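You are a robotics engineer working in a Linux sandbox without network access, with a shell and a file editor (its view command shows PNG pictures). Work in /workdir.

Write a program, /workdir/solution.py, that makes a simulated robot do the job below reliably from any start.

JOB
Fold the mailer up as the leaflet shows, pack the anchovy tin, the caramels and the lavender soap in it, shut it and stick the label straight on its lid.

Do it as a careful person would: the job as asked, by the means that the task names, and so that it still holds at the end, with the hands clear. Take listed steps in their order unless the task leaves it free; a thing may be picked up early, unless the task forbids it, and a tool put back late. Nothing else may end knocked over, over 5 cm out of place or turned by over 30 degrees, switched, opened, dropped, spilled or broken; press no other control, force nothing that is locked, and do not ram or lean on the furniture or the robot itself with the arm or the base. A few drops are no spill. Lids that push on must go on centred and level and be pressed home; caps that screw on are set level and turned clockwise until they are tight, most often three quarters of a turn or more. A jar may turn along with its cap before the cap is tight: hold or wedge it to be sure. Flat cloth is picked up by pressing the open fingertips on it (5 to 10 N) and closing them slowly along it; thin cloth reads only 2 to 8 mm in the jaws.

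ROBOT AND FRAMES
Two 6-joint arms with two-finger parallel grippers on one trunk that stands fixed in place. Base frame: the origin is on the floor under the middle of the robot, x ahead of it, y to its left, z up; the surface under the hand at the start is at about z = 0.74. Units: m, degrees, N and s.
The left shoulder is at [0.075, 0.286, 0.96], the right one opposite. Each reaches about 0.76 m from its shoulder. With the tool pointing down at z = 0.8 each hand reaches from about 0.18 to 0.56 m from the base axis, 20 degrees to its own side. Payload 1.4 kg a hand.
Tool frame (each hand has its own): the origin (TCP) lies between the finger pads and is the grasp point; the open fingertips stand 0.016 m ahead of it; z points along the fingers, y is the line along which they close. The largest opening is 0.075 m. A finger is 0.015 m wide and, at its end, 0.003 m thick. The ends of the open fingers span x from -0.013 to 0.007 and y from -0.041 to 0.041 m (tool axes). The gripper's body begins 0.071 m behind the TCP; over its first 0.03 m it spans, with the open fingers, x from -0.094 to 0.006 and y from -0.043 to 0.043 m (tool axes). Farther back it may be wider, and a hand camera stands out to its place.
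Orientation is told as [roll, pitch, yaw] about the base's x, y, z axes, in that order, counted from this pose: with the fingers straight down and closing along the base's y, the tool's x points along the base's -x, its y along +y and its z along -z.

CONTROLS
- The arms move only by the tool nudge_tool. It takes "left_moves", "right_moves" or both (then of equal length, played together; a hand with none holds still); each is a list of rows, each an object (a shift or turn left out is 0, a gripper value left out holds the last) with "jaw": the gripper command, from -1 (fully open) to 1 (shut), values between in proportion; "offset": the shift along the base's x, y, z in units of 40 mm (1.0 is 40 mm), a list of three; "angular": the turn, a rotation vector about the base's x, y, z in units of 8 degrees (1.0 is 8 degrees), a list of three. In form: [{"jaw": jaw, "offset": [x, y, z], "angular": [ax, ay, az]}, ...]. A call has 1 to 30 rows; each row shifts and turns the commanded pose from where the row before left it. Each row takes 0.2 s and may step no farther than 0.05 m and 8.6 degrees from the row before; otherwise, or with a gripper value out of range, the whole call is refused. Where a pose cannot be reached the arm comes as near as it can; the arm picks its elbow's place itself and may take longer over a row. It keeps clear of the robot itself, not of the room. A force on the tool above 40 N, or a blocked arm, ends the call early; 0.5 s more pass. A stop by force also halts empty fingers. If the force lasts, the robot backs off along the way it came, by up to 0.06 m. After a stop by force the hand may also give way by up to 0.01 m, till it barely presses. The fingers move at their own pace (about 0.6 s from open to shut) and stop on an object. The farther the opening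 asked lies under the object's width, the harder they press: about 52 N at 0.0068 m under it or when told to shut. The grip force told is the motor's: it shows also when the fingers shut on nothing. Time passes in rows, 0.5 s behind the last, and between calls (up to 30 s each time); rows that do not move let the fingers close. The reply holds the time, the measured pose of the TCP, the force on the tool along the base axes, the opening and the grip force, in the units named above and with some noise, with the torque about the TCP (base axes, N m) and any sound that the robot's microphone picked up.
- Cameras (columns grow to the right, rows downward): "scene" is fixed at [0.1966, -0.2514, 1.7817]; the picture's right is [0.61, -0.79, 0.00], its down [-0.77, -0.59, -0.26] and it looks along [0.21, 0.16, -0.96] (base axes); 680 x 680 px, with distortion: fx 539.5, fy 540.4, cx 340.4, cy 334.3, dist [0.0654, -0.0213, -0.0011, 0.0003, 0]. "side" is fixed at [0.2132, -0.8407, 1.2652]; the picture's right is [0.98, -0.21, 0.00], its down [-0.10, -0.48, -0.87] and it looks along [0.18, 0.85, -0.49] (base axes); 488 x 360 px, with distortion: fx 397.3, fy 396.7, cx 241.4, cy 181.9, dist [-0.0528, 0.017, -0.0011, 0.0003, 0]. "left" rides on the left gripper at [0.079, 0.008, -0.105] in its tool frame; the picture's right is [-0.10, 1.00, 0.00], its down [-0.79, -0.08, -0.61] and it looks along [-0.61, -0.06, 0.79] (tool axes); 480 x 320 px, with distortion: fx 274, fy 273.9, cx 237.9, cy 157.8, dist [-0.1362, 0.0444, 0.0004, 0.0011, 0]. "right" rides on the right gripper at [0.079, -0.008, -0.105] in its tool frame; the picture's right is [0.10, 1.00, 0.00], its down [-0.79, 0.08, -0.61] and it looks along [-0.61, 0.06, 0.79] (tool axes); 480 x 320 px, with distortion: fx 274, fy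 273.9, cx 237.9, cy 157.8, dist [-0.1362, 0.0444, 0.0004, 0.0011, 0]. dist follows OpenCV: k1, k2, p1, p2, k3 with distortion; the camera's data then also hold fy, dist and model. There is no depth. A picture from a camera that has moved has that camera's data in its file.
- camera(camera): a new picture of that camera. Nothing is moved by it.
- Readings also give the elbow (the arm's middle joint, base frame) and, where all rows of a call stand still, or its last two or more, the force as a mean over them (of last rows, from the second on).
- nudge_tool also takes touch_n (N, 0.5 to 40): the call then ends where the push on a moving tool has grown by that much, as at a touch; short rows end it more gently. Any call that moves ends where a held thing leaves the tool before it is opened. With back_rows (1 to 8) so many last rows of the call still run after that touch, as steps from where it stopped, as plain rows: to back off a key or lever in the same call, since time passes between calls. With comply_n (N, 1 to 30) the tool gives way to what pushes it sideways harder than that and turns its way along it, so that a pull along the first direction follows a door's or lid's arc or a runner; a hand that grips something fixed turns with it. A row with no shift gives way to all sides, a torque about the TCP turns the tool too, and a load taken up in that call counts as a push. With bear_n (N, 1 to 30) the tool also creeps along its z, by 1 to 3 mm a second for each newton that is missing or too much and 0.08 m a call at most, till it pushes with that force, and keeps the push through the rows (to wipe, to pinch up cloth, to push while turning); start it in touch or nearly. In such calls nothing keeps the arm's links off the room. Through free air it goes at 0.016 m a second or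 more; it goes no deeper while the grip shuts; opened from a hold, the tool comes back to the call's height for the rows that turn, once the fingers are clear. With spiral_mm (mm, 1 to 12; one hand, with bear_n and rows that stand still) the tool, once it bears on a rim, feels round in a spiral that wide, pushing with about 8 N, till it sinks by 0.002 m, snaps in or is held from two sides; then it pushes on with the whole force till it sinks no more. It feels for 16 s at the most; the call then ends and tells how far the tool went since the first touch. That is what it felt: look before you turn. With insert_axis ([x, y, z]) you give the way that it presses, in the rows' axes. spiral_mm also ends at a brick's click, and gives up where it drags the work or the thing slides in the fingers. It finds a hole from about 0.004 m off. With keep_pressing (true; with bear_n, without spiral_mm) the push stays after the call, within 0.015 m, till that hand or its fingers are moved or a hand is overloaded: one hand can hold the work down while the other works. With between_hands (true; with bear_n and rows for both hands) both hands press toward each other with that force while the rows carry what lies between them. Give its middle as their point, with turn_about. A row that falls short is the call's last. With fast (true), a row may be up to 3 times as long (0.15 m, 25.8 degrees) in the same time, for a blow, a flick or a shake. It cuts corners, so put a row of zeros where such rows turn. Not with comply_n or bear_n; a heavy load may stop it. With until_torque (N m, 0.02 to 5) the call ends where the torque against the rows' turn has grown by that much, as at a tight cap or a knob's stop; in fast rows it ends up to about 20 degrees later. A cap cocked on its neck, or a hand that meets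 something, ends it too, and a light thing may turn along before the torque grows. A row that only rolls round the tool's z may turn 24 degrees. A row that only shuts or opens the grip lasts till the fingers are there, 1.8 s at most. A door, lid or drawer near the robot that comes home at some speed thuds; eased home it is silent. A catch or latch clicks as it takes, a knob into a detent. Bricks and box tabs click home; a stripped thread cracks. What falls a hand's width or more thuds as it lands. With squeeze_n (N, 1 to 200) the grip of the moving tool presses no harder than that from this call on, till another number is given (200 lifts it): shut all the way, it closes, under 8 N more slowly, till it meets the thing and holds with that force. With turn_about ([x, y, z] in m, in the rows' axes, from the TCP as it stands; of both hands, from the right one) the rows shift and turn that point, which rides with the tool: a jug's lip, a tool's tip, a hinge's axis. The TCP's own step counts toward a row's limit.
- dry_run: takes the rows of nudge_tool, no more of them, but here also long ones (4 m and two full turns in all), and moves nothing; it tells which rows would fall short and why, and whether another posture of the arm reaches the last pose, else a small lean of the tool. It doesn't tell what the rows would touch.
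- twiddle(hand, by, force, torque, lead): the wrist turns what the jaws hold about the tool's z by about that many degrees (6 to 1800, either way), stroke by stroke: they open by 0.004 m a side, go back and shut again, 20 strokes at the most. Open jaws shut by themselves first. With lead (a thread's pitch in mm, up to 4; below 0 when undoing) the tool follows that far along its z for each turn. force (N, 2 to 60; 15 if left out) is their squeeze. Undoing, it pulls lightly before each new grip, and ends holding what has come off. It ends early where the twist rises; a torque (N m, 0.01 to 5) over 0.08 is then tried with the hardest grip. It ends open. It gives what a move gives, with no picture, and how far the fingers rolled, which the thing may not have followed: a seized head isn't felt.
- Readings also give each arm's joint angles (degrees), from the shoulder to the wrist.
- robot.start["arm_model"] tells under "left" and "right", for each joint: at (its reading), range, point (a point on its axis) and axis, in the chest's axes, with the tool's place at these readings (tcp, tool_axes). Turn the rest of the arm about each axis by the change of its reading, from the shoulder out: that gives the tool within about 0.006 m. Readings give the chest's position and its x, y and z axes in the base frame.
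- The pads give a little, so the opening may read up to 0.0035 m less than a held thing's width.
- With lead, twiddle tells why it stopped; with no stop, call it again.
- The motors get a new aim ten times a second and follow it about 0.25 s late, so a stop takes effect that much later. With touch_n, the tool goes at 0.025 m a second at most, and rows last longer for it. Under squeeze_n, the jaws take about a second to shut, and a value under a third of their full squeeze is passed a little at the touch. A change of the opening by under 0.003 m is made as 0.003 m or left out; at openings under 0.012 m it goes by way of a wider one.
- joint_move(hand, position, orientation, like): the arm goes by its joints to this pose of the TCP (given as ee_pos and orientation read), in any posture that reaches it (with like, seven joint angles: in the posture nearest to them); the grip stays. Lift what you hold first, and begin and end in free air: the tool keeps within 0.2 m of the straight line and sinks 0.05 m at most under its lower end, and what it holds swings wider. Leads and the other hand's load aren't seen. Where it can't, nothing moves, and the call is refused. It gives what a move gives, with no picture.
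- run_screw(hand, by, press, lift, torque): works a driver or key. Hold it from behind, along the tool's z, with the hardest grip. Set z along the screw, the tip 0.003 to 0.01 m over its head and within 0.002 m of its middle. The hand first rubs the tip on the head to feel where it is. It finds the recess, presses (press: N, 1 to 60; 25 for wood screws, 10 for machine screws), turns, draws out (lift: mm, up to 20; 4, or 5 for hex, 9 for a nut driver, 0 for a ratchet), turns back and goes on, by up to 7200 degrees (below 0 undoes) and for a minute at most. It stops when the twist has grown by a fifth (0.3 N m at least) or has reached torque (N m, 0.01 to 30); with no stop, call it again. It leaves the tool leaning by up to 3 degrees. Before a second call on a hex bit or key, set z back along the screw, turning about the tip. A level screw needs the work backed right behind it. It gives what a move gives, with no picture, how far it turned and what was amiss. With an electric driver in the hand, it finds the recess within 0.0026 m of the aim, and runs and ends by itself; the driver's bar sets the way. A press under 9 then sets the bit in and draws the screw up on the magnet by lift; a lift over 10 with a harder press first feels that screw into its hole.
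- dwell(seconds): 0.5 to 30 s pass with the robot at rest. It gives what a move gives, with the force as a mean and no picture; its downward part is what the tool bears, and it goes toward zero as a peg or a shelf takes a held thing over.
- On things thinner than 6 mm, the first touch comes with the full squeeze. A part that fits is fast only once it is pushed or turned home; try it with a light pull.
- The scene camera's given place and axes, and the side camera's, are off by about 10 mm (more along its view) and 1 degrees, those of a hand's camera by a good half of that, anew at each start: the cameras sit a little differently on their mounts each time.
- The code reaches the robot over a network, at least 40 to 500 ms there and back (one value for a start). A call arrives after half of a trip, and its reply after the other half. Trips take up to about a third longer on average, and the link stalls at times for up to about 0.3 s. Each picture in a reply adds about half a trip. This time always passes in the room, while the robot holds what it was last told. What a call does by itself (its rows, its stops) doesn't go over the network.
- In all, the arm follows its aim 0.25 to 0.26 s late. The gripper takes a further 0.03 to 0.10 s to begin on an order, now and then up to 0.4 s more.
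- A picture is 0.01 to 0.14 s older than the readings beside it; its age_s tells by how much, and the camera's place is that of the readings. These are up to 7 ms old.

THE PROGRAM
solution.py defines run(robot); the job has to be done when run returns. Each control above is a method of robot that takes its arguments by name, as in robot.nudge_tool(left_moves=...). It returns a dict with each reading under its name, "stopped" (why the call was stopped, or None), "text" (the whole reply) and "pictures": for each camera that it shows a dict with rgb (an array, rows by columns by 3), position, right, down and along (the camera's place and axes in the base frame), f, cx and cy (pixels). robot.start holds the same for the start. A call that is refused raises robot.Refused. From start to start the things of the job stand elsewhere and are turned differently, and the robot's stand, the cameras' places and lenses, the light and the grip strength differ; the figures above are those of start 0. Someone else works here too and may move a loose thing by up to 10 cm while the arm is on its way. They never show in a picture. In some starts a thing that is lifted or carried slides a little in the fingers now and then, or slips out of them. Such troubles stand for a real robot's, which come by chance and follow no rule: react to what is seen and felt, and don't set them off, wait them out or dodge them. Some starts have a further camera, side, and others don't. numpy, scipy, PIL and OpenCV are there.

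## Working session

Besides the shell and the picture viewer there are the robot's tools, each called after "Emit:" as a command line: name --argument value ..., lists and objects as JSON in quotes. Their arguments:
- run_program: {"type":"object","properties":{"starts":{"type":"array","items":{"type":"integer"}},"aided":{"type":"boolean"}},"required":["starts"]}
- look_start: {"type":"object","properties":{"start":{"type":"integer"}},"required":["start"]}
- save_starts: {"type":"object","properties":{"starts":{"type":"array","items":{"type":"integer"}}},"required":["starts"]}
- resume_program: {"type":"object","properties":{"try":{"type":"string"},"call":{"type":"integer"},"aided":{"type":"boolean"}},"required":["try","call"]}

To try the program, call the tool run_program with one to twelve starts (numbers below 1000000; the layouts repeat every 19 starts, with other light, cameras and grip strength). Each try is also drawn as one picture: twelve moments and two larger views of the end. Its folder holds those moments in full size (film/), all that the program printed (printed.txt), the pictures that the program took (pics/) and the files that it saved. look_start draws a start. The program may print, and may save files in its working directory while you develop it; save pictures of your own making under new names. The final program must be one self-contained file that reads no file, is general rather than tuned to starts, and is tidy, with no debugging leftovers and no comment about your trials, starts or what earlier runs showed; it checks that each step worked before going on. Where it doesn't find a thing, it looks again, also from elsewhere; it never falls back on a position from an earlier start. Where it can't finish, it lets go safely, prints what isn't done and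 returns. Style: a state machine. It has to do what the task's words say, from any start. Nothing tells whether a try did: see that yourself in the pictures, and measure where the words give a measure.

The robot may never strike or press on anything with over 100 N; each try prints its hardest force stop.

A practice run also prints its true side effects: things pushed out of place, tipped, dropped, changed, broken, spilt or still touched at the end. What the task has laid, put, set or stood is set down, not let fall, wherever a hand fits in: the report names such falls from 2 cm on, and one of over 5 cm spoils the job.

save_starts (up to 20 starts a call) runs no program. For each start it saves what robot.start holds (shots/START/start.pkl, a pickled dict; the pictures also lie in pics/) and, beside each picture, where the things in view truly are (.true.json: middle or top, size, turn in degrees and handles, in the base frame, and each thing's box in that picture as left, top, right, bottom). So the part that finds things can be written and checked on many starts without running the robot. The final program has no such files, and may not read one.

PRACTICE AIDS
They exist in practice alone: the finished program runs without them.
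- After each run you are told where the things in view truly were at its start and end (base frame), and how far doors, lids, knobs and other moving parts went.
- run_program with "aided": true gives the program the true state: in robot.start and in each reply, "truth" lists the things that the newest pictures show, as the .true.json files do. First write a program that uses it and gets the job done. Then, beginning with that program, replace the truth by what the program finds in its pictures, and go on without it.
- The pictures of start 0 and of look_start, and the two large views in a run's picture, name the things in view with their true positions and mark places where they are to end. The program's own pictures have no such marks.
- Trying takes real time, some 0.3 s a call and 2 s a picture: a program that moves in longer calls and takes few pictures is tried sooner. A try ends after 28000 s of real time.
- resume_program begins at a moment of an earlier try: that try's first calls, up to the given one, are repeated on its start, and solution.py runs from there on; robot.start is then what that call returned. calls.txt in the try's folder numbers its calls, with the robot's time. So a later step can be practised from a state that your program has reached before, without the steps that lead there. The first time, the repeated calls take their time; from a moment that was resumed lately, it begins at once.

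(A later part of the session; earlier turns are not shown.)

```bash
cd /workdir; cat runs/051_start5/printed.txt | head -150; cat solution.py; wc -l src/*.py dev/*.py
```

```text
[413] gripped 0.0478 13.2 l [-22.8 284.9   5.9] miss [0.9 1.5 0.1] felt [0.  0.3 0.2] | BW=87 FW=88 LBE=81? LFE=82? RBE=89? RFE=90 RIW=99 ROW=90 RWT=80 | 379 -11 741 y-7 t0
[420] set 0.0478 l [-80.1 453.9   7.1] miss [ 2.2  0.4 -1.1] felt [ 1.2  0.4 -3.4] | BW=87 FW=88 LBE=81? LFE=82 RBE=89? RFE=90 RIW=99 ROW=90 RWT=80 | 379 -11 741 y-7 t0
--- snapshot at call 423
[431] down l [-17.7 237.7  -0. ] miss [ 3.7 -1.7  0. ] felt [ 0.5 -0.2 -2.5] | BW=88 FW=88 LBE=81? LFE=82 RBE=89? RFE=90 RIW=99 ROW=90 RWT=80 | 379 -11 741 y-7 t0
[434] edge l [-14.7 223.    0.6] miss [ 0.7  4.  -0.6] felt [ 0.9 -8.3 -3.7] | BW=88 FW=88 LBE=81? LFE=82 RBE=89? RFE=90 RIW=99 ROW=90 RWT=80 | 379 -11 741 y-7 t0
[436] swing 6 force 0.5 l [-14.5 222.8   7.6] miss [0.5 3.9 1.1] felt [ 0.1 -8.3 -0.3] | BW=88 FW=88 LBE=81? LFE=82 LOW=3 RBE=89? RFE=90 RIW=99 ROW=90 RWT=80 | 379 -11 741 y-7 t0
[437] swing 14 force 1.5 l [-14.6 221.4  17.3] miss [ 0.6  4.  -0.5] felt [ 0.5 -8.4 -1. ] | BW=88 FW=88 LBE=81? LFE=82 LIW=5 LOW=3 LWT=6 RBE=89? RFE=90 RIW=99 ROW=90 RWT=80 | 379 -11 741 y-7 t0
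[438] swing 21 force 1.5 l [-14.6 219.2  24.2] miss [0.6 3.8 0.5] felt [ 0.5 -8.4 -0.7] | BW=88 FW=88 LBE=81? LFE=82 LIW=9 LOW=3 LWT=9 RBE=89? RFE=90 RIW=99 ROW=90 RWT=80 | 379 -11 741 y-7 t0
[439] swing 29 force 1.4 l [-14.7 214.2  32.8] miss [ 0.7  5.5 -0.5] felt [ 1.  -8.1 -2.8] | BW=88 FW=88 LBE=81? LFE=82 LIW=16 LWT=16 RBE=89? RFE=90 RIW=99 ROW=90 RWT=80 | 379 -11 741 y-7 t0
[440] swing 36 force 1.3 l [-15.  210.2  39.1] miss [1.  5.2 0.2] felt [ 0.4 -7.3 -1.7] | BW=88 FW=88 LBE=81? LFE=82 LIW=22 LWT=17 RBE=89? RFE=90 RIW=99 ROW=90 RWT=80 | 379 -11 741 y-7 t0
[441] swing 44 force 1.3 l [-14.5 201.   46.7] miss [ 0.5  9.2 -1. ] felt [ 1.2 -6.  -4. ] | BW=88 FW=88 LBE=81? LFE=82 LIW=36 LWT=17 RBE=89? RFE=90 RIW=99 ROW=90 RWT=80 | 379 -11 741 y-7 t0
[443] swing 32 force 0.0 l [-12.2 186.5  37.3] miss [-1.8 31.5 -2. ] felt [ 0.6 -2.7 -2.7] | BW=88 FW=88 LBE=81? LFE=82 LIW=48 LWT=16 RBE=89? RFE=90 RIW=99 ROW=90 RWT=80 | 379 -11 741 y-7 t0
[444] swing 20 force 0.0 l [ -8.4 186.3  26.8] miss [-5.6 37.1 -3.3] felt [ 0.4 -2.  -1.9] | BW=88 FW=88 LBE=81 LFE=82 LIW=46 LWT=14 RBE=89? RFE=90 RIW=99 ROW=90 RWT=80 | 379 -11 741 y-7 t0
[447] see  | BW=88 FW=88 LBE=81? LFE=82 LIW=24 LWT=6 RBE=89? RFE=90 RIW=99 ROW=90 RWT=80 | 379 -11 741 y-7 t0
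[453] pinched 0.0146 l [ -4.2 179.6  51.9] miss [ 2.2 -1.1  3.1] felt [-0.1 -0.3  0.1] | BW=88 FW=88 LBE=81? LFE=82 LIW=35 LOW=11 LWT=12 RBE=89? RFE=90 RIW=99 ROW=90 RWT=80 | 380 -11 741 y-7 t0
[454] raised l [ -3.9 156.5  84.8] miss [ 1.9 -9.6  1.6] felt [ 0.8 -4.2 -2.9] | BW=88 FW=88 LBE=81? LFE=82? LIW=24 LOW=42 LWT=8 RBE=89? RFE=90 RIW=99 ROW=90 RWT=80 | 380 -12 741 y-7 t0
[455] raised l [ -4.1 108.5 105. ] miss [ 2.1 -7.8 -5.2] felt [ 1.1 -2.9 -2.9] | BW=88 FW=88 LBE=81? LFE=82? LIW=18 LOW=74 LWT=5 RBE=89? RFE=90 RIW=99 ROW=90 RWT=80 | 380 -12 741 y-7 t0
[458] held l [ -4.1 108.8 105. ] miss [ 2.1 -8.1 -5.1] felt [ 1.3 -3.1 -3.8] | BW=88 FW=88 LBE=81? LFE=82? LIW=18 LOW=74 LWT=5 RBE=89? RFE=90 RIW=99 ROW=90 RWT=80 | 380 -12 741 y-7 t0
[466] see  | BW=88? FW=88 LBE=81? LFE=82? LIW=24 LOW=38? LWT=6 RBE=89? RFE=90 RIW=99 ROW=90 RWT=80 | 380 -12 741 y-7 t0
--- snapshot at call 466
[472] home r [ -4.  -93.8  64. ] miss [4.  1.8 3. ] felt [  0.4   0.9 -10.7] | BW=88? FW=88 LBE=81? LFE=84? LIW=24 LOW=38? LWT=6 RBE=89? RFE=90 RIW=99 ROW=90 RWT=80 | 380 -12 741 y-7 t0
[473] home r [ -5.4 -94.1  61.6] miss [5.4 2.1 5.4] felt [  0.2   0.4 -17.6] | BW=88 FW=88 LBE=81? LFE=84? LIW=24 LOW=38? LWT=6 RBE=89? RFE=90 RIW=89 ROW=90 RWT=92 | 380 -12 741 y-7 t0
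[474] home r [ -8.6 -95.6  58.1] miss [8.6 3.6 8.9] felt [  0.2   0.3 -24.8] | BW=88 FW=88 LBE=81? LFE=84? LIW=24 LOW=38? LWT=6 RBE=89? RFE=90 RIW=88 ROW=90 RWT=92 | 380 -12 741 y-7 t0
--- snapshot at call 474
[476] rolled [155, 92, 208, 39] 0.075 0.1 l [ -6.4 180.2  68.9] miss [-1.6  1.3 -3.4] felt [ 0.7 -1.2 -1.7] | BW=88? FW=88 LBE=81? LFE=85 LIW=24 LOW=49 LWT=6 RBE=89? RFE=90 RIW=88 ROW=90 RWT=92 | 380 -12 741 y-7 t0
[477] rolled [120, 106, 173, 53] 0.075 0.1 l [ -5.6 144.3  84.4] miss [-2.4  2.2 -4.9] felt [ 0.7 -1.3 -1.3] | BW=88? FW=88 LBE=81? LFE=87 LIW=28 LOW=66 LWT=8 RBE=89? RFE=90 RIW=88 ROW=90 RWT=92 | 380 -12 741 y-7 t0
[478] rolled [86, 109, 137, 54] 0.075 0.0 l [ -6.1 109.4  84.5] miss [-1.9  2.1 -3. ] felt [ 0.6 -1.7 -1.5] | BW=88 FW=88 LBE=88 LFE=88 LIW=34 LOW=79 LWT=10 RBE=89? RFE=90 RIW=88 ROW=90 RWT=92 | 380 -12 741 y-7 t0
[479] rolled [68, 100, 118, 47] 0.075 0.1 l [-6.6 90.  77.4] miss [-1.4  3.  -3.9] felt [ 0.5 -1.2 -2.5] | BW=88 FW=88 LBE=89 LFE=89 LIW=38 LOW=88 LWT=12 RBE=89? RFE=90 RIW=88 ROW=90 RWT=92 | 380 -12 741 y-7 t0
[480] rolled [59, 86, 107, 45] 0.0622 0.6 l [-7.1 79.8 68.2] miss [-0.9  3.2 -2.7] felt [ 0.4 -1.  -3.7] | BW=88 FW=88 LBE=90 LFE=90 LIW=50 LOW=90 LWT=18 RBE=89? RFE=90 RIW=88 ROW=90 RWT=92 | 380 -12 741 y-7 t0
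[481] rolled [57, 72, 102, 44] 0.0528 0.6 l [-7.4 78.4 59.2] miss [-0.6  1.1 -1.2] felt [ 1.  -2.  -6.3] | BW=88 FW=88 LBE=90 LFE=90 LIW=68 LOW=90 LWT=20 RBE=89? RFE=90 RIW=88 ROW=90 RWT=92 | 380 -12 741 y-7 t0
[482] rolled [54, 58, 101, 40] 0.0498 0.4 l [-7.1 76.7 48.7] miss [-0.9  0.8  0.3] felt [ 0.3 -0.3 -3.9] | BW=88 FW=88 LBE=90 LFE=90 LIW=90 LOW=90 LWT=21 RBE=89? RFE=90 RIW=88 ROW=90 RWT=92 | 380 -12 741 y-7 t0
[483] rolled [58, 43, 101, 34] 0.044 0.3 l [-7.3 78.3 37.7] miss [-0.7  1.2  0.8] felt [ 0.3  0.  -4.3] | BW=88 FW=88 LBE=90 LFE=90 LIW=110 LOW=90 LWT=19 RBE=89? RFE=90 RIW=88 ROW=90 RWT=92 | 380 -12 741 y-7 t0
[484] rolled [63, 31, 101, 27] 0.0382 0.2 l [-9.  81.1 26.8] miss [1.  0.9 2.2] felt [ 0.1  0.4 -2.8] | BW=88 FW=88 LBE=89 LFE=89 LIW=126 LOW=88 LWT=18 RBE=89? RFE=90 RIW=88 ROW=90 RWT=92 | 380 -12 741 y-7 t0
[485] rolled [73, 24, 101, 23] 0.026 2.4 l [-8.9 85.8 23.5] miss [ 0.9  1.2 -0. ] felt [ 0.8  0.1 -2.7] | BW=88 FW=88 LBE=90 LFE=90 LIW=136 LOW=90 LWT=20 RBE=89? RFE=90 RIW=88 ROW=90 RWT=92 | 380 -12 741 y-7 t0
   [486] STOPPED stopped in row 9 (left hand): the held thing left the tool; the commanded pose is now the measured one
[486] pinched 0.01 l [-8.9 94.3 22.8] miss [0. 0. 0.] felt [0. 0. 0.] | BW=88 FW=88 LBE=90 LFE=90 LIW=122 LOW=90 LWT=56 RBE=89? RFE=90 RIW=88 ROW=90 RWT=92 | 380 -12 742 y-7 t0
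[488] slid l [-20.5  99.9   2.9] miss [12.5 -4.9  9.1] felt [  1.1  -0.1 -12.2] | BW=88 FW=88 LBE=90 LFE=90 LIW=119 LOW=90 LWT=60 RBE=89? RFE=90 RIW=88 ROW=90 RWT=91 | 376 -7 741 y-7 t0
[492] pinched 0.0086 l [-13.9  99.6  18.4] miss [ 5.9 -4.6  5.6] felt [ 0.5 -0.6  0.7] | BW=89 FW=87 LBE=90 LFE=90 LIW=121 LOW=90 LWT=59 RBE=89? RFE=90 RIW=89 ROW=90 RWT=91 | 379 -6 748 y-8 t3
   [493] STOPPED stopped in row 4 (left hand): the held thing left the tool; the commanded pose is now the measured one
[494] slid l [-37.4 106.6   3. ] miss [ 29.4 -11.6   9. ] felt [  4.2  -0.9 -19.3] | BW=88 FW=88 LBE=90 LFE=90 LIW=119 LOW=90 LWT=60 RBE=89? RFE=90 RIW=89 ROW=90 RWT=91 | 360 2 741 y-8 t0
   [498] STOPPED stopped in row 4 (left hand): the held thing left the tool; the commanded pose is now the measured one
[498] pinched 0.0084 l [-11.9  99.6  19.3] miss [0. 0. 0.] felt [0. 0. 0.] | BW=89 FW=87 LBE=90 LFE=90 LIW=121 LOW=90 LWT=59 RBE=89? RFE=90 RIW=89 ROW=90 RWT=91 | 383 -7 750 y-8 t2
[500] slid l [-23.4 102.    4.7] miss [15.4 -7.   7.3] felt [  2.   -0.4 -16.8] | BW=88 FW=88 LBE=90 LFE=90 LIW=119 LOW=90 LWT=60 RBE=89? RFE=90 RIW=89 ROW=90 RWT=91 | 376 -3 741 y-7 t0
[507] see  | BW=83 FW=93 LBE=89 LFE=89 LIW=106 LOW=88 LWT=43 RBE=89? RFE=90 RIW=89 ROW=90 RWT=91 | 376 9 777 y-10 t19
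--- snapshot at call 507
[513] home l [ 1.5 91.4 72.4] miss [-1.5  0.6 -5.4] felt [ -0.3  -1.1 -12.6] | BW=88 FW=88 LBE=90 LFE=90 LIW=119 LOW=90 LWT=60 L=3 RBE=89? RFE=90? RIW=89 ROW=90? RWT=91? | 482 42 800 y81 t81
[514] home l [ 1.  92.  70.8] miss [-1.  -0.  -3.8] felt [ -0.5  -1.5 -20.3] | BW=88 FW=88 LBE=90 LFE=90 LIW=119 LOW=90 LWT=60 L=3 RBE=89? RFE=90? RIW=89 ROW=90? RWT=91? | 481 42 801 y81 t81
[515] home l [-1.9 92.9 66.8] miss [ 1.9 -0.9  0.2] felt [ -0.5  -1.9 -27.9] | BW=88 FW=88 LBE=90 LFE=90 LIW=119 LOW=90 LWT=60 L=3 RBE=89? RFE=90? RIW=89 ROW=90? RWT=91? | 481 42 801 y81 t81
   [519] >> right hand out of reach, approached as far as the arm can: row 1 (row 1: joint 6 at its end (1 is at the shoulder); short by 0.007 m and 2.0 degrees)
TROUBLE an arm fell short of its path
import sys; sys.path.insert(0,'/workdir/dev')
from aid import *
def run(robot):
    QUIET[0]=False
    f,hs,spy=resume(robot,49,406)
    try:
        f.pick('anchovy tin',thing(f,'anchovy tin'));f.put('anchovy tin',on_table(0.36,0.45,10));keep(f)
        h='left'
        f.hold_floor('right');f.pry_side(h);f.look();QUIET[0]=True
        f.crease_side(h);f.let_go('right',0.1);f.look();keep(f)
        f.press_home('right');keep(f)
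        f.roll_side(h)
        f.lock_side(h);f.look();keep(f)
        f.press_home(h);f.lift_off(h);f.lift_off('right');f.park('left');f.park('right');f.look();keep(f)
    except Trouble as e: print('TROUBLE',e)
    finally: spy.save()
   374 src/a_motion.py
    51 src/b_mailer.py
   128 src/c_room.py
   432 src/d_fold.py
    43 src/e_pack.py
    35 dev/aid.py
    13 dev/an1.py
    17 dev/an2.py
    22 dev/an3.py
    36 dev/an4.py
    22 dev/an5.py
    15 dev/an6.py
    14 dev/an7.py
    23 dev/cal5.py
    63 dev/check.py
    53 dev/coll.py
    10 dev/coll2.py
     7 dev/crop.py
    50 dev/devrun.py
    55 dev/dry.py
    13 dev/exp_walls.py
    53 dev/kin.py
    26 dev/lay.py
    24 dev/lib_dev.py
    17 dev/mont.py
    34 dev/o_back.py
    25 dev/o_ear.py
    19 dev/o_hold.py
    14 dev/opt.py
    17 dev/ov.py
    48 dev/rig.py
    11 dev/t1.py
    28 dev/t10.py
    12 dev/t11.py
    21 dev/t12.py
    20 dev/t13.py
    18 dev/t14.py
    25 dev/t15.py
    23 dev/t2.py
    16 dev/t3.py
    21 dev/t4.py
     6 dev/t5.py
     5 dev/t6.py
     9 dev/t7.py
    18 dev/t8.py
    25 dev/t9.py
    83 dev/vis0.py
  2094 total
```

```bash
cd /workdir; cat src/a_motion.py src/b_mailer.py
```

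```text
import numpy as np
import cv2
from scipy.optimize import least_squares
from scipy.spatial.transform import Rotation

HANDS = ("left", "right")
SIDE = {"left": 1.0, "right": -1.0}
OTHER = {"left": "right", "right": "left"}
TABLE = 0.74
OPEN, SHUT = -1.0, 1.0


class Trouble(Exception):
    """A step that could not be done."""


# ---------------------------------------------------------------- geometry

def unit(v):
    v = np.asarray(v, float)
    return v / np.linalg.norm(v)


def turn(v):
    """Rotation matrix of a rotation vector."""
    return cv2.Rodrigues(np.asarray(v, float))[0]


def rx(degrees):
    return turn([np.radians(degrees), 0, 0])


def ry(degrees):
    return turn([0, np.radians(degrees), 0])


def rz(degrees):
    return turn([0, 0, np.radians(degrees)])


def frame(p=(0, 0, 0), R=np.eye(3)):
    T = np.eye(4)
    T[:3, :3] = R
    T[:3, 3] = p
    return T


def inverse(T):
    return frame(-T[:3, :3].T @ T[:3, 3], T[:3, :3].T)


def place(T, points):
    return np.asarray(points, float) @ T[:3, :3].T + T[:3, 3]


def gap(A, B):
    """Shift and rotation vector that lead from pose B to pose A."""
    R = A[:3, :3] @ B[:3, :3].T
    axis = np.array([R[2, 1] - R[1, 2], R[0, 2] - R[2, 0], R[1, 0] - R[0, 1]]) / 2
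    sine = np.sqrt(axis @ axis)
    angle = np.arctan2(sine, (np.trace(R) - 1) / 2)
    if angle > 3.0:
        return np.r_[A[:3, 3] - B[:3, 3], Rotation.from_matrix(R).as_rotvec()]
    return np.r_[A[:3, 3] - B[:3, 3], axis * (angle / sine if sine > 1e-9 else 1.0)]


def moved(T, step):
    return frame(T[:3, 3] + step[:3], turn(step[3:]) @ T[:3, :3])


def shifted(T, shift):
    return frame(T[:3, 3] + shift, T[:3, :3])


def wrap(degrees, period=360.0):
    return (degrees + period / 2) % period - period / 2


def heading(T):
    return np.degrees(np.arctan2(T[1, 0], T[0, 0]))


def on_table(x, y, yaw):
    return frame([x, y, TABLE], rz(yaw))


DOWN = np.diag([-1.0, 1.0, -1.0])
TIP = np.array([0.001, 0.0, 0.016])


def aim(yaw=0.0, ahead=0.0, leftward=0.0):
    """Tool axes: fingers down, turned by yaw, then swung so that they point ahead and to the left."""
    return turn(np.radians([leftward, -ahead, 0])) @ rz(yaw) @ DOWN


def tip_at(point, R, tip=TIP):
    """The tool pose that puts a point of the tool, by default its tip, on a point."""
    return frame(np.asarray(point, float) - R @ tip, R)


def attitude(R):
    """The angles of aim that give these tool axes."""
    axis = np.cross([0, 0, -1.0], R[:, 2])
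    sine = np.linalg.norm(axis)
    swing = axis * (np.arctan2(sine, -R[2, 2]) / sine if sine > 1e-9 else 1.0)
    return np.array([heading(turn(-swing) @ R @ DOWN), -np.degrees(swing[1]), np.degrees(swing[0])])


def line(A, B, step=0.03, swing=5.0):
    """Poses from A to B with the tip on a straight line; the wrist never turns round the back."""
    a, b = place(A, TIP), place(B, TIP)
    first, change = attitude(A[:3, :3]), attitude(B[:3, :3]) - attitude(A[:3, :3])
    n = int(max(1, np.ceil(np.linalg.norm(b - a) / step), np.ceil(np.linalg.norm(change * [0.7, 1, 1]) / swing)))
    return [tip_at(a + (b - a) * k / n, aim(*(first + change * k / n))) for k in range(1, n + 1)]


# ---------------------------------------------------------------- arms

JOINTS = [0, 1, 3, 4, 5, 6]
FRICTION = np.radians([0.35, 1.35, 1.15, 0.85, 0.8, 0.85])
SAG = np.radians([0.0, 0.0, 0.3, -0.1, 0.0, 0.0])
STIFFNESS = np.array([80.0, 80, 80, 10, 10, 10])
WRIST_SAG = np.radians([0, 0, 0, 1.0, 1.5, 0])
# Errors of an arm: joint zeros, gear ratios, give under weight, backlash, foot, camera mount.
ERROR_SIZES = np.r_[[0.03] * 6, [0.012] * 6, [0, 0.002, 0.003, 0.01, 0.01, 0], [0.002] * 6,
                    [0.003] * 3, [0.006] * 3, [0.005] * 3, [0.01] * 3] + 1e-9


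class Arm:
    """Kinematics of one arm, its calibration, and the state of its command."""

    contact = TIP

    def __init__(self, name, start):
        model, chest = start["arm_model"][name], np.array(start["chest position"])
        self.name = name
        self.zero = np.radians(model["at"])[JOINTS]
        self.limits = np.radians(model["range"])[JOINTS]
        self.points = np.array(model["point"])[JOINTS] + chest
        self.axes = np.array([unit(model["axis"][j]) for j in JOINTS])
        self.tool = frame(model["tcp"] + chest, Rotation.from_matrix(np.transpose(model["tool_axes"])).as_matrix())
        self.middle = np.radians([30, 35, 85, 55, 90, 0])
        self.errors = np.zeros(len(ERROR_SIZES))
        self.lead = np.c_[-SAG, FRICTION]
        self.doubt = np.tile(np.eye(2) * np.radians(0.4) ** 2, (6, 1, 1))
        self.read(start)
        self.restart()

    def chain(self, q):
        R, t = np.eye(3), np.zeros(3)
        points, axes = np.empty((6, 3)), np.empty((6, 3))
        for j in range(6):
            points[j], axes[j] = R @ self.points[j] + t, R @ self.axes[j]
            R = R @ turn(self.axes[j] * (q[j] - self.zero[j]))
            t = points[j] - R @ self.points[j]
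        return frame(t, R) @ self.tool, points, axes

    def jacobian(self, q):
        T, points, axes = self.chain(q)
        r = T[:3, 3] - points
        return T, np.vstack([(axes[:, [1, 2, 0]] * r[:, [2, 0, 1]] - axes[:, [2, 0, 1]] * r[:, [1, 2, 0]]).T, axes.T])

    def weight(self, q):
        """Rough torque of the arm's weight about each joint."""
        T, points, axes = self.chain(q)
        centres = np.vstack([points[0], (points[1:5] + points[2:6]) / 2, place(T, [-0.035, 0, -0.11])])
        masses = 9.81 * np.array([0, 1.4, 1.0, 0.45, 0.4, 0.7])
        moments = np.cumsum((centres * masses[:, None])[::-1], 0)[::-1] - points * np.cumsum(masses[::-1])[::-1, None]
        return axes[:, 1] * moments[:, 0] - axes[:, 0] * moments[:, 1]

    def joint_errors(self, errors, q, weight, play):
        return errors[:6] + errors[6:12] * (q - self.middle) + errors[12:18] * weight + errors[18:24] * play

    def true_pose(self, errors, q, weight, play):
        foot = frame(errors[24:27], turn(errors[27:30]))
        return foot @ self.chain(q + self.joint_errors(errors, q, weight, play))[0]

    def solve(self, T, q):
        """Joint readings, near q, at which the tool truly has the pose T; None if there are none."""
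        e = self.errors
        T = inverse(frame(e[24:27], turn(e[27:30]))) @ T
        scale = np.array([1, 1, 1, 0.2, 0.2, 0.2])
        q = q + self.joint_errors(e, q, self.weight(q), 0)
        for _ in range(30):
            now, J = self.jacobian(q)
            miss, J = gap(T, now) * scale, J * scale[:, None]
            if miss @ miss < 1e-9:
                return q - self.joint_errors(e, q - e[:6], self.weight(q), 0)
            dq = np.linalg.solve(J.T @ J + 1e-6 * np.eye(6), J.T @ miss)
            q = q + dq * min(1.0, 0.4 / np.abs(dq).max())
        return None

    def room(self, q):
        """Degrees left to the nearest joint limit, or to the stretched elbow."""
        if q is None:
            return -90.0
        return np.degrees(min((q - self.limits[:, 0]).min(), (self.limits[:, 1] - q).min(), q[2] - np.radians(28)))

    def read(self, reply):
        R = Rotation.from_euler("xyz", reply[self.name + "_orientation"], degrees=True).as_matrix() @ DOWN
        self.read_pose = frame(reply[self.name + "_ee_pos"], R)
        q = np.radians(reply[self.name + "_joint angles"])[JOINTS]
        T, J = self.jacobian(q)
        trust = np.array([10, 10, 10, 1, 1, 1.0])
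        J = J * trust[:, None]
        self.q = q + np.linalg.solve(J.T @ J + np.eye(6), J.T @ (gap(self.read_pose, T) * trust))
        self.opening = reply[self.name + "_opening"]
        self.force = np.array(reply[self.name + "_ft_force"])

    @property
    def pose(self):
        return self.true_pose(self.errors, self.q, self.weight(self.q), self.play)

    @property
    def tip(self):
        return place(self.pose, TIP)

    def restart(self):
        """Take the command to stand where the arm is."""
        self.command, self.goal_q = self.read_pose.copy(), self.q.copy()
        self.play, self.push, self.before = np.zeros(6), np.zeros(3), self.q.copy()
        self.goal = self.pose

    def wanted(self):
        return self.goal_q - self.errors[18:24] * self.play

    def order(self):
        """The command that leads the joints by their friction, their sag and the push that is asked."""
        q = self.wanted()
        lead = self.lead[:, 0] + self.play * self.lead[:, 1] - WRIST_SAG * self.weight(q)
        return self.chain(q + lead + self.levers(q).T @ self.push / STIFFNESS)[0]

    def levers(self, q):
        T, points, axes = self.chain(q)
        return np.cross(axes, place(T, self.contact) - points).T

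    def felt(self):
        """The force with which the tip pushes, from how far the joints are held back."""
        levers = self.levers(self.q)
        torque = (self.wanted() - self.q) * STIFFNESS + levers.T @ self.push
        trust = 1 / (FRICTION * STIFFNESS)
        return np.linalg.lstsq(levers.T * trust[:, None], torque * trust, rcond=None)[0]

    def plan(self, path, push=None):
        """The commands for a path of true poses; push is one force to ramp to, or one for each pose."""
        push = np.zeros(3) if push is None else np.asarray(push, float)
        pushes = push if push.ndim == 2 else np.linspace(self.push, push, len(path) + 1)[1:]
        joints, q = [], self.goal_q
        for T in path:
            q = self.solve(T, q)
            if self.room(q) < 1.5:
                raise Trouble(f"the {self.name} hand can't reach {np.round(T[:3, 3], 3)}")
            joints.append(q)
        commands = []
        for T, q, self.push in zip(path, joints, pushes):
            self.play = np.clip(self.play + (q - self.goal_q) / np.radians(0.15), -1, 1)
            self.goal, self.goal_q = T, q
            commands.append(self.order())
        return commands

    def learn(self):
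        """After a move in free air: refine by how much each joint has to be led."""
        miss, went = self.wanted() - self.q, self.q - self.before
        drift = np.radians(0.04 + 0.15 * min(1.0, np.abs(went).max() / 0.3)) ** 2
        for j in range(6):
            self.doubt[j] += np.eye(2) * drift
            sliding = went[j] * self.play[j] > np.radians(0.15)
            if abs(self.play[j]) > 0.9 and (sliding or miss[j] * self.play[j] > 0) and abs(miss[j]) < 0.05:
                row = np.array([1.0, self.play[j]])
                gain = self.doubt[j] @ row / (row @ self.doubt[j] @ row + np.radians(0.13) ** 2)
                self.lead[j] += gain * miss[j]
                self.doubt[j] -= np.outer(gain, row @ self.doubt[j])

    def correct(self):
        """The command that takes up what the joints still lack."""
        miss = self.wanted() - self.q
        self.play = np.where(np.abs(miss) > np.radians([0.1, 0.15, 0.15, 0.25, 0.25, 0.4]), np.sign(miss), self.play)
        return self.order()

    def miss(self):
        return gap(self.goal, self.pose)


class Hands:
    """Moves both arms along paths of true tool poses."""

    def __init__(self, robot):
        self.robot = robot
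        self.arms = {h: Arm(h, robot.start) for h in HANDS}
        self.reply = robot.start
        self.heard = ""

    def __getitem__(self, hand):
        return self.arms[hand]

    def call(self, tool, **arguments):
        reply = getattr(self.robot, tool)(**arguments)
        if "left_ee_pos" in reply:
            self.reply = reply
            self.heard += "".join(row for row in reply["text"].splitlines() if row.startswith("heard"))
            for arm in self.arms.values():
                arm.read(reply)
        return reply

    def send(self, commands, jaws=None, free=False, **options):
        """Play lists of commands, one for each hand that moves; free says that they end in free air."""
        for h in commands:
            self[h].before = self[h].q.copy()
        count = max(len(c) for c in commands.values())
        rows = {h: [] for h in commands}
        for k in range(count):
            steps = {h: gap(c[min(k, len(c) - 1)], self[h].command) for h, c in commands.items()}
            parts = int(max(max(np.linalg.norm(s[:3]) / 0.048, np.linalg.norm(s[3:]) / 0.145) for s in steps.values())) + 1
            for h, s in steps.items():
                row = {"offset": (s[:3] / parts / 0.04).tolist(), "angular": (np.degrees(s[3:]) / parts / 8).tolist()}
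                if jaws and jaws.get(h) is not None:
                    values = np.atleast_1d(jaws[h])
                    row["jaw"] = float(values[min(k, len(values) - 1)])
                rows[h] += [row] * parts
                self[h].command = moved(self[h].command, s)
        for k in range(0, len(next(iter(rows.values()))), 30):
            reply = self.call("nudge_tool", **{h + "_moves": r[k:k + 30] for h, r in rows.items()}, **options)
            if reply["stopped"]:
                for h in rows:
                    self[h].restart()
                return reply["stopped"]
            if "out of reach" in reply["text"]:
                for h in rows:
                    self[h].restart()
                raise Trouble("an arm fell short of its path")
        if free:
            for h in rows:
                self[h].learn()
        return None

    def follow(self, paths, jaws=None, rest=0, pushes=None, **options):
        commands = {h: self[h].plan(path, (pushes or {}).get(h)) for h, path in paths.items()}
        return self.send({h: c + c[-1:] * rest for h, c in commands.items()}, jaws, **options)

    def go(self, hand, *poses, step=0.03, jaw=None, rest=0, push=None, **options):
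        """Straight lines through the poses."""
        path = [self[hand].goal]
        for T in poses:
            path += line(path[-1], T, step)
        return self.follow({hand: path[1:]}, {hand: jaw}, rest, {hand: push}, **options)

    def press(self, hand, push, rows=3):
        """Stay, and push with this force."""
        return self.follow({hand: [self[hand].goal] * rows}, pushes={hand: push})

    def settle(self, hand, within=0.0012, tries=3):
        """In free air: correct the command till the tip is where it should be."""
        arm = self[hand]
        for _ in range(tries):
            miss = arm.miss()
            if np.linalg.norm(miss[:3]) < within and np.linalg.norm(miss[3:]) < 0.015:
                break
            self.send({hand: [arm.correct()] * 2}, free=True)

    def limber(self):
        """Rock all joints a little, to learn their friction."""
        middle = {h: self[h].goal_q.copy() for h in HANDS}
        for sign in (1, -1, 1, -1):
            paths = {}
            for h, arm in self.arms.items():
                end = middle[h] + sign * np.radians([2, 2, -2, 2, 2, 2])
                paths[h] = [arm.true_pose(arm.errors, q, arm.weight(q), 0) for q in np.linspace(arm.goal_q, end, 5)[1:]]
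            self.follow(paths, rest=1, free=True)

    def grip(self, hand, jaw, **options):
        return self.send({hand: [self[hand].command] * 2}, {hand: jaw}, **options)

    def picture(self, camera):
        return self.call("camera", camera=camera)["pictures"][camera]


# ---------------------------------------------------------------- the mailer
# Its own frame: origin under the middle of the floor panel, x toward the lid, y to the left, z up.

CARD = 0.0028
UP = np.array([0.0, 0.0, 1.0])


def mirrored(half):
    return half + [(x, -y) for x, y in half[::-1]]


def cut_blank():
    """Each panel as (parent, point on its crease, direction away from the crease, outline on the flat blank)."""
    notch = [(-120.8 + 11 * np.cos(a), 11 * np.sin(a)) for a in np.radians([22, 56, 90])]
    tuck = [(236.8, 81.5), (274, 81.5), (286, 77), (292.8, 62)]
    ear = [(61, 95), (61, 148), (103.5, 148), (117.8, 122.5), (119, 95)]
    wing = [(124, 87.5), (128, 100), (136.8, 112), (173.5, 140), (210.5, 140), (229.5, 87.5)]
    panels = {
        "floor": (None, (0, 0), (1, 0), mirrored([(-59, 98.3), (59, 98.3)])),
        "front": ("floor", (-59, 0), (-1, 0), mirrored(notch + [(-120.8, 95), (-59, 95)])),
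        "back": ("floor", (59, 0), (1, 0), mirrored([(59, 95), (122.2, 95)])),
        "lid": ("back", (122.2, 0), (1, 0), mirrored([(122.2, 87.5), (236.8, 87.5)])),
        "tuck": ("lid", (236.8, 0), (1, 0), mirrored(tuck)),
    }
    for hand, s in SIDE.items():
        sided = {
            "front ear": ("front", 95, [(-x, y) for x, y in ear]),
            "back ear": ("back", 95, ear),
            "wing": ("lid", 87.5, wing),
            "outer": ("floor", 98.3, [(-59.8, 98.3), (-59.8, 161.3), (59.8, 161.3), (59.8, 98.3)]),
            "top": (hand + " outer", 161.3, [(-56, 161.3), (-56, 168.2), (56, 168.2), (56, 161.3)]),
            "inner": (hand + " top", 168.2, [(-56, 168.2), (-53, 227), (53, 227), (56, 168.2)]),
        }
        for name, (parent, crease, outline) in sided.items():
            panels[f"{hand} {name}"] = (parent, (0, s * crease), (0, s), [(x, s * y) for x, y in outline])
    return {name: (parent, np.r_[np.array(point) / 1000, CARD / 2], np.r_[out, 0.0], np.array(outline) / 1000)
            for name, (parent, point, out, outline) in panels.items()}


PANELS = cut_blank()


def folded(angles):
    """For each panel, the pose that takes points of the flat blank to their folded place."""
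    poses = {None: np.eye(4)}
    for name, (parent, point, out, _) in PANELS.items():
        R = turn(np.array([out[1], -out[0], 0]) * np.radians(angles.get(name, 0.0)))
        poses[name] = poses[parent] @ frame(point - R @ point, R)
    return poses
```

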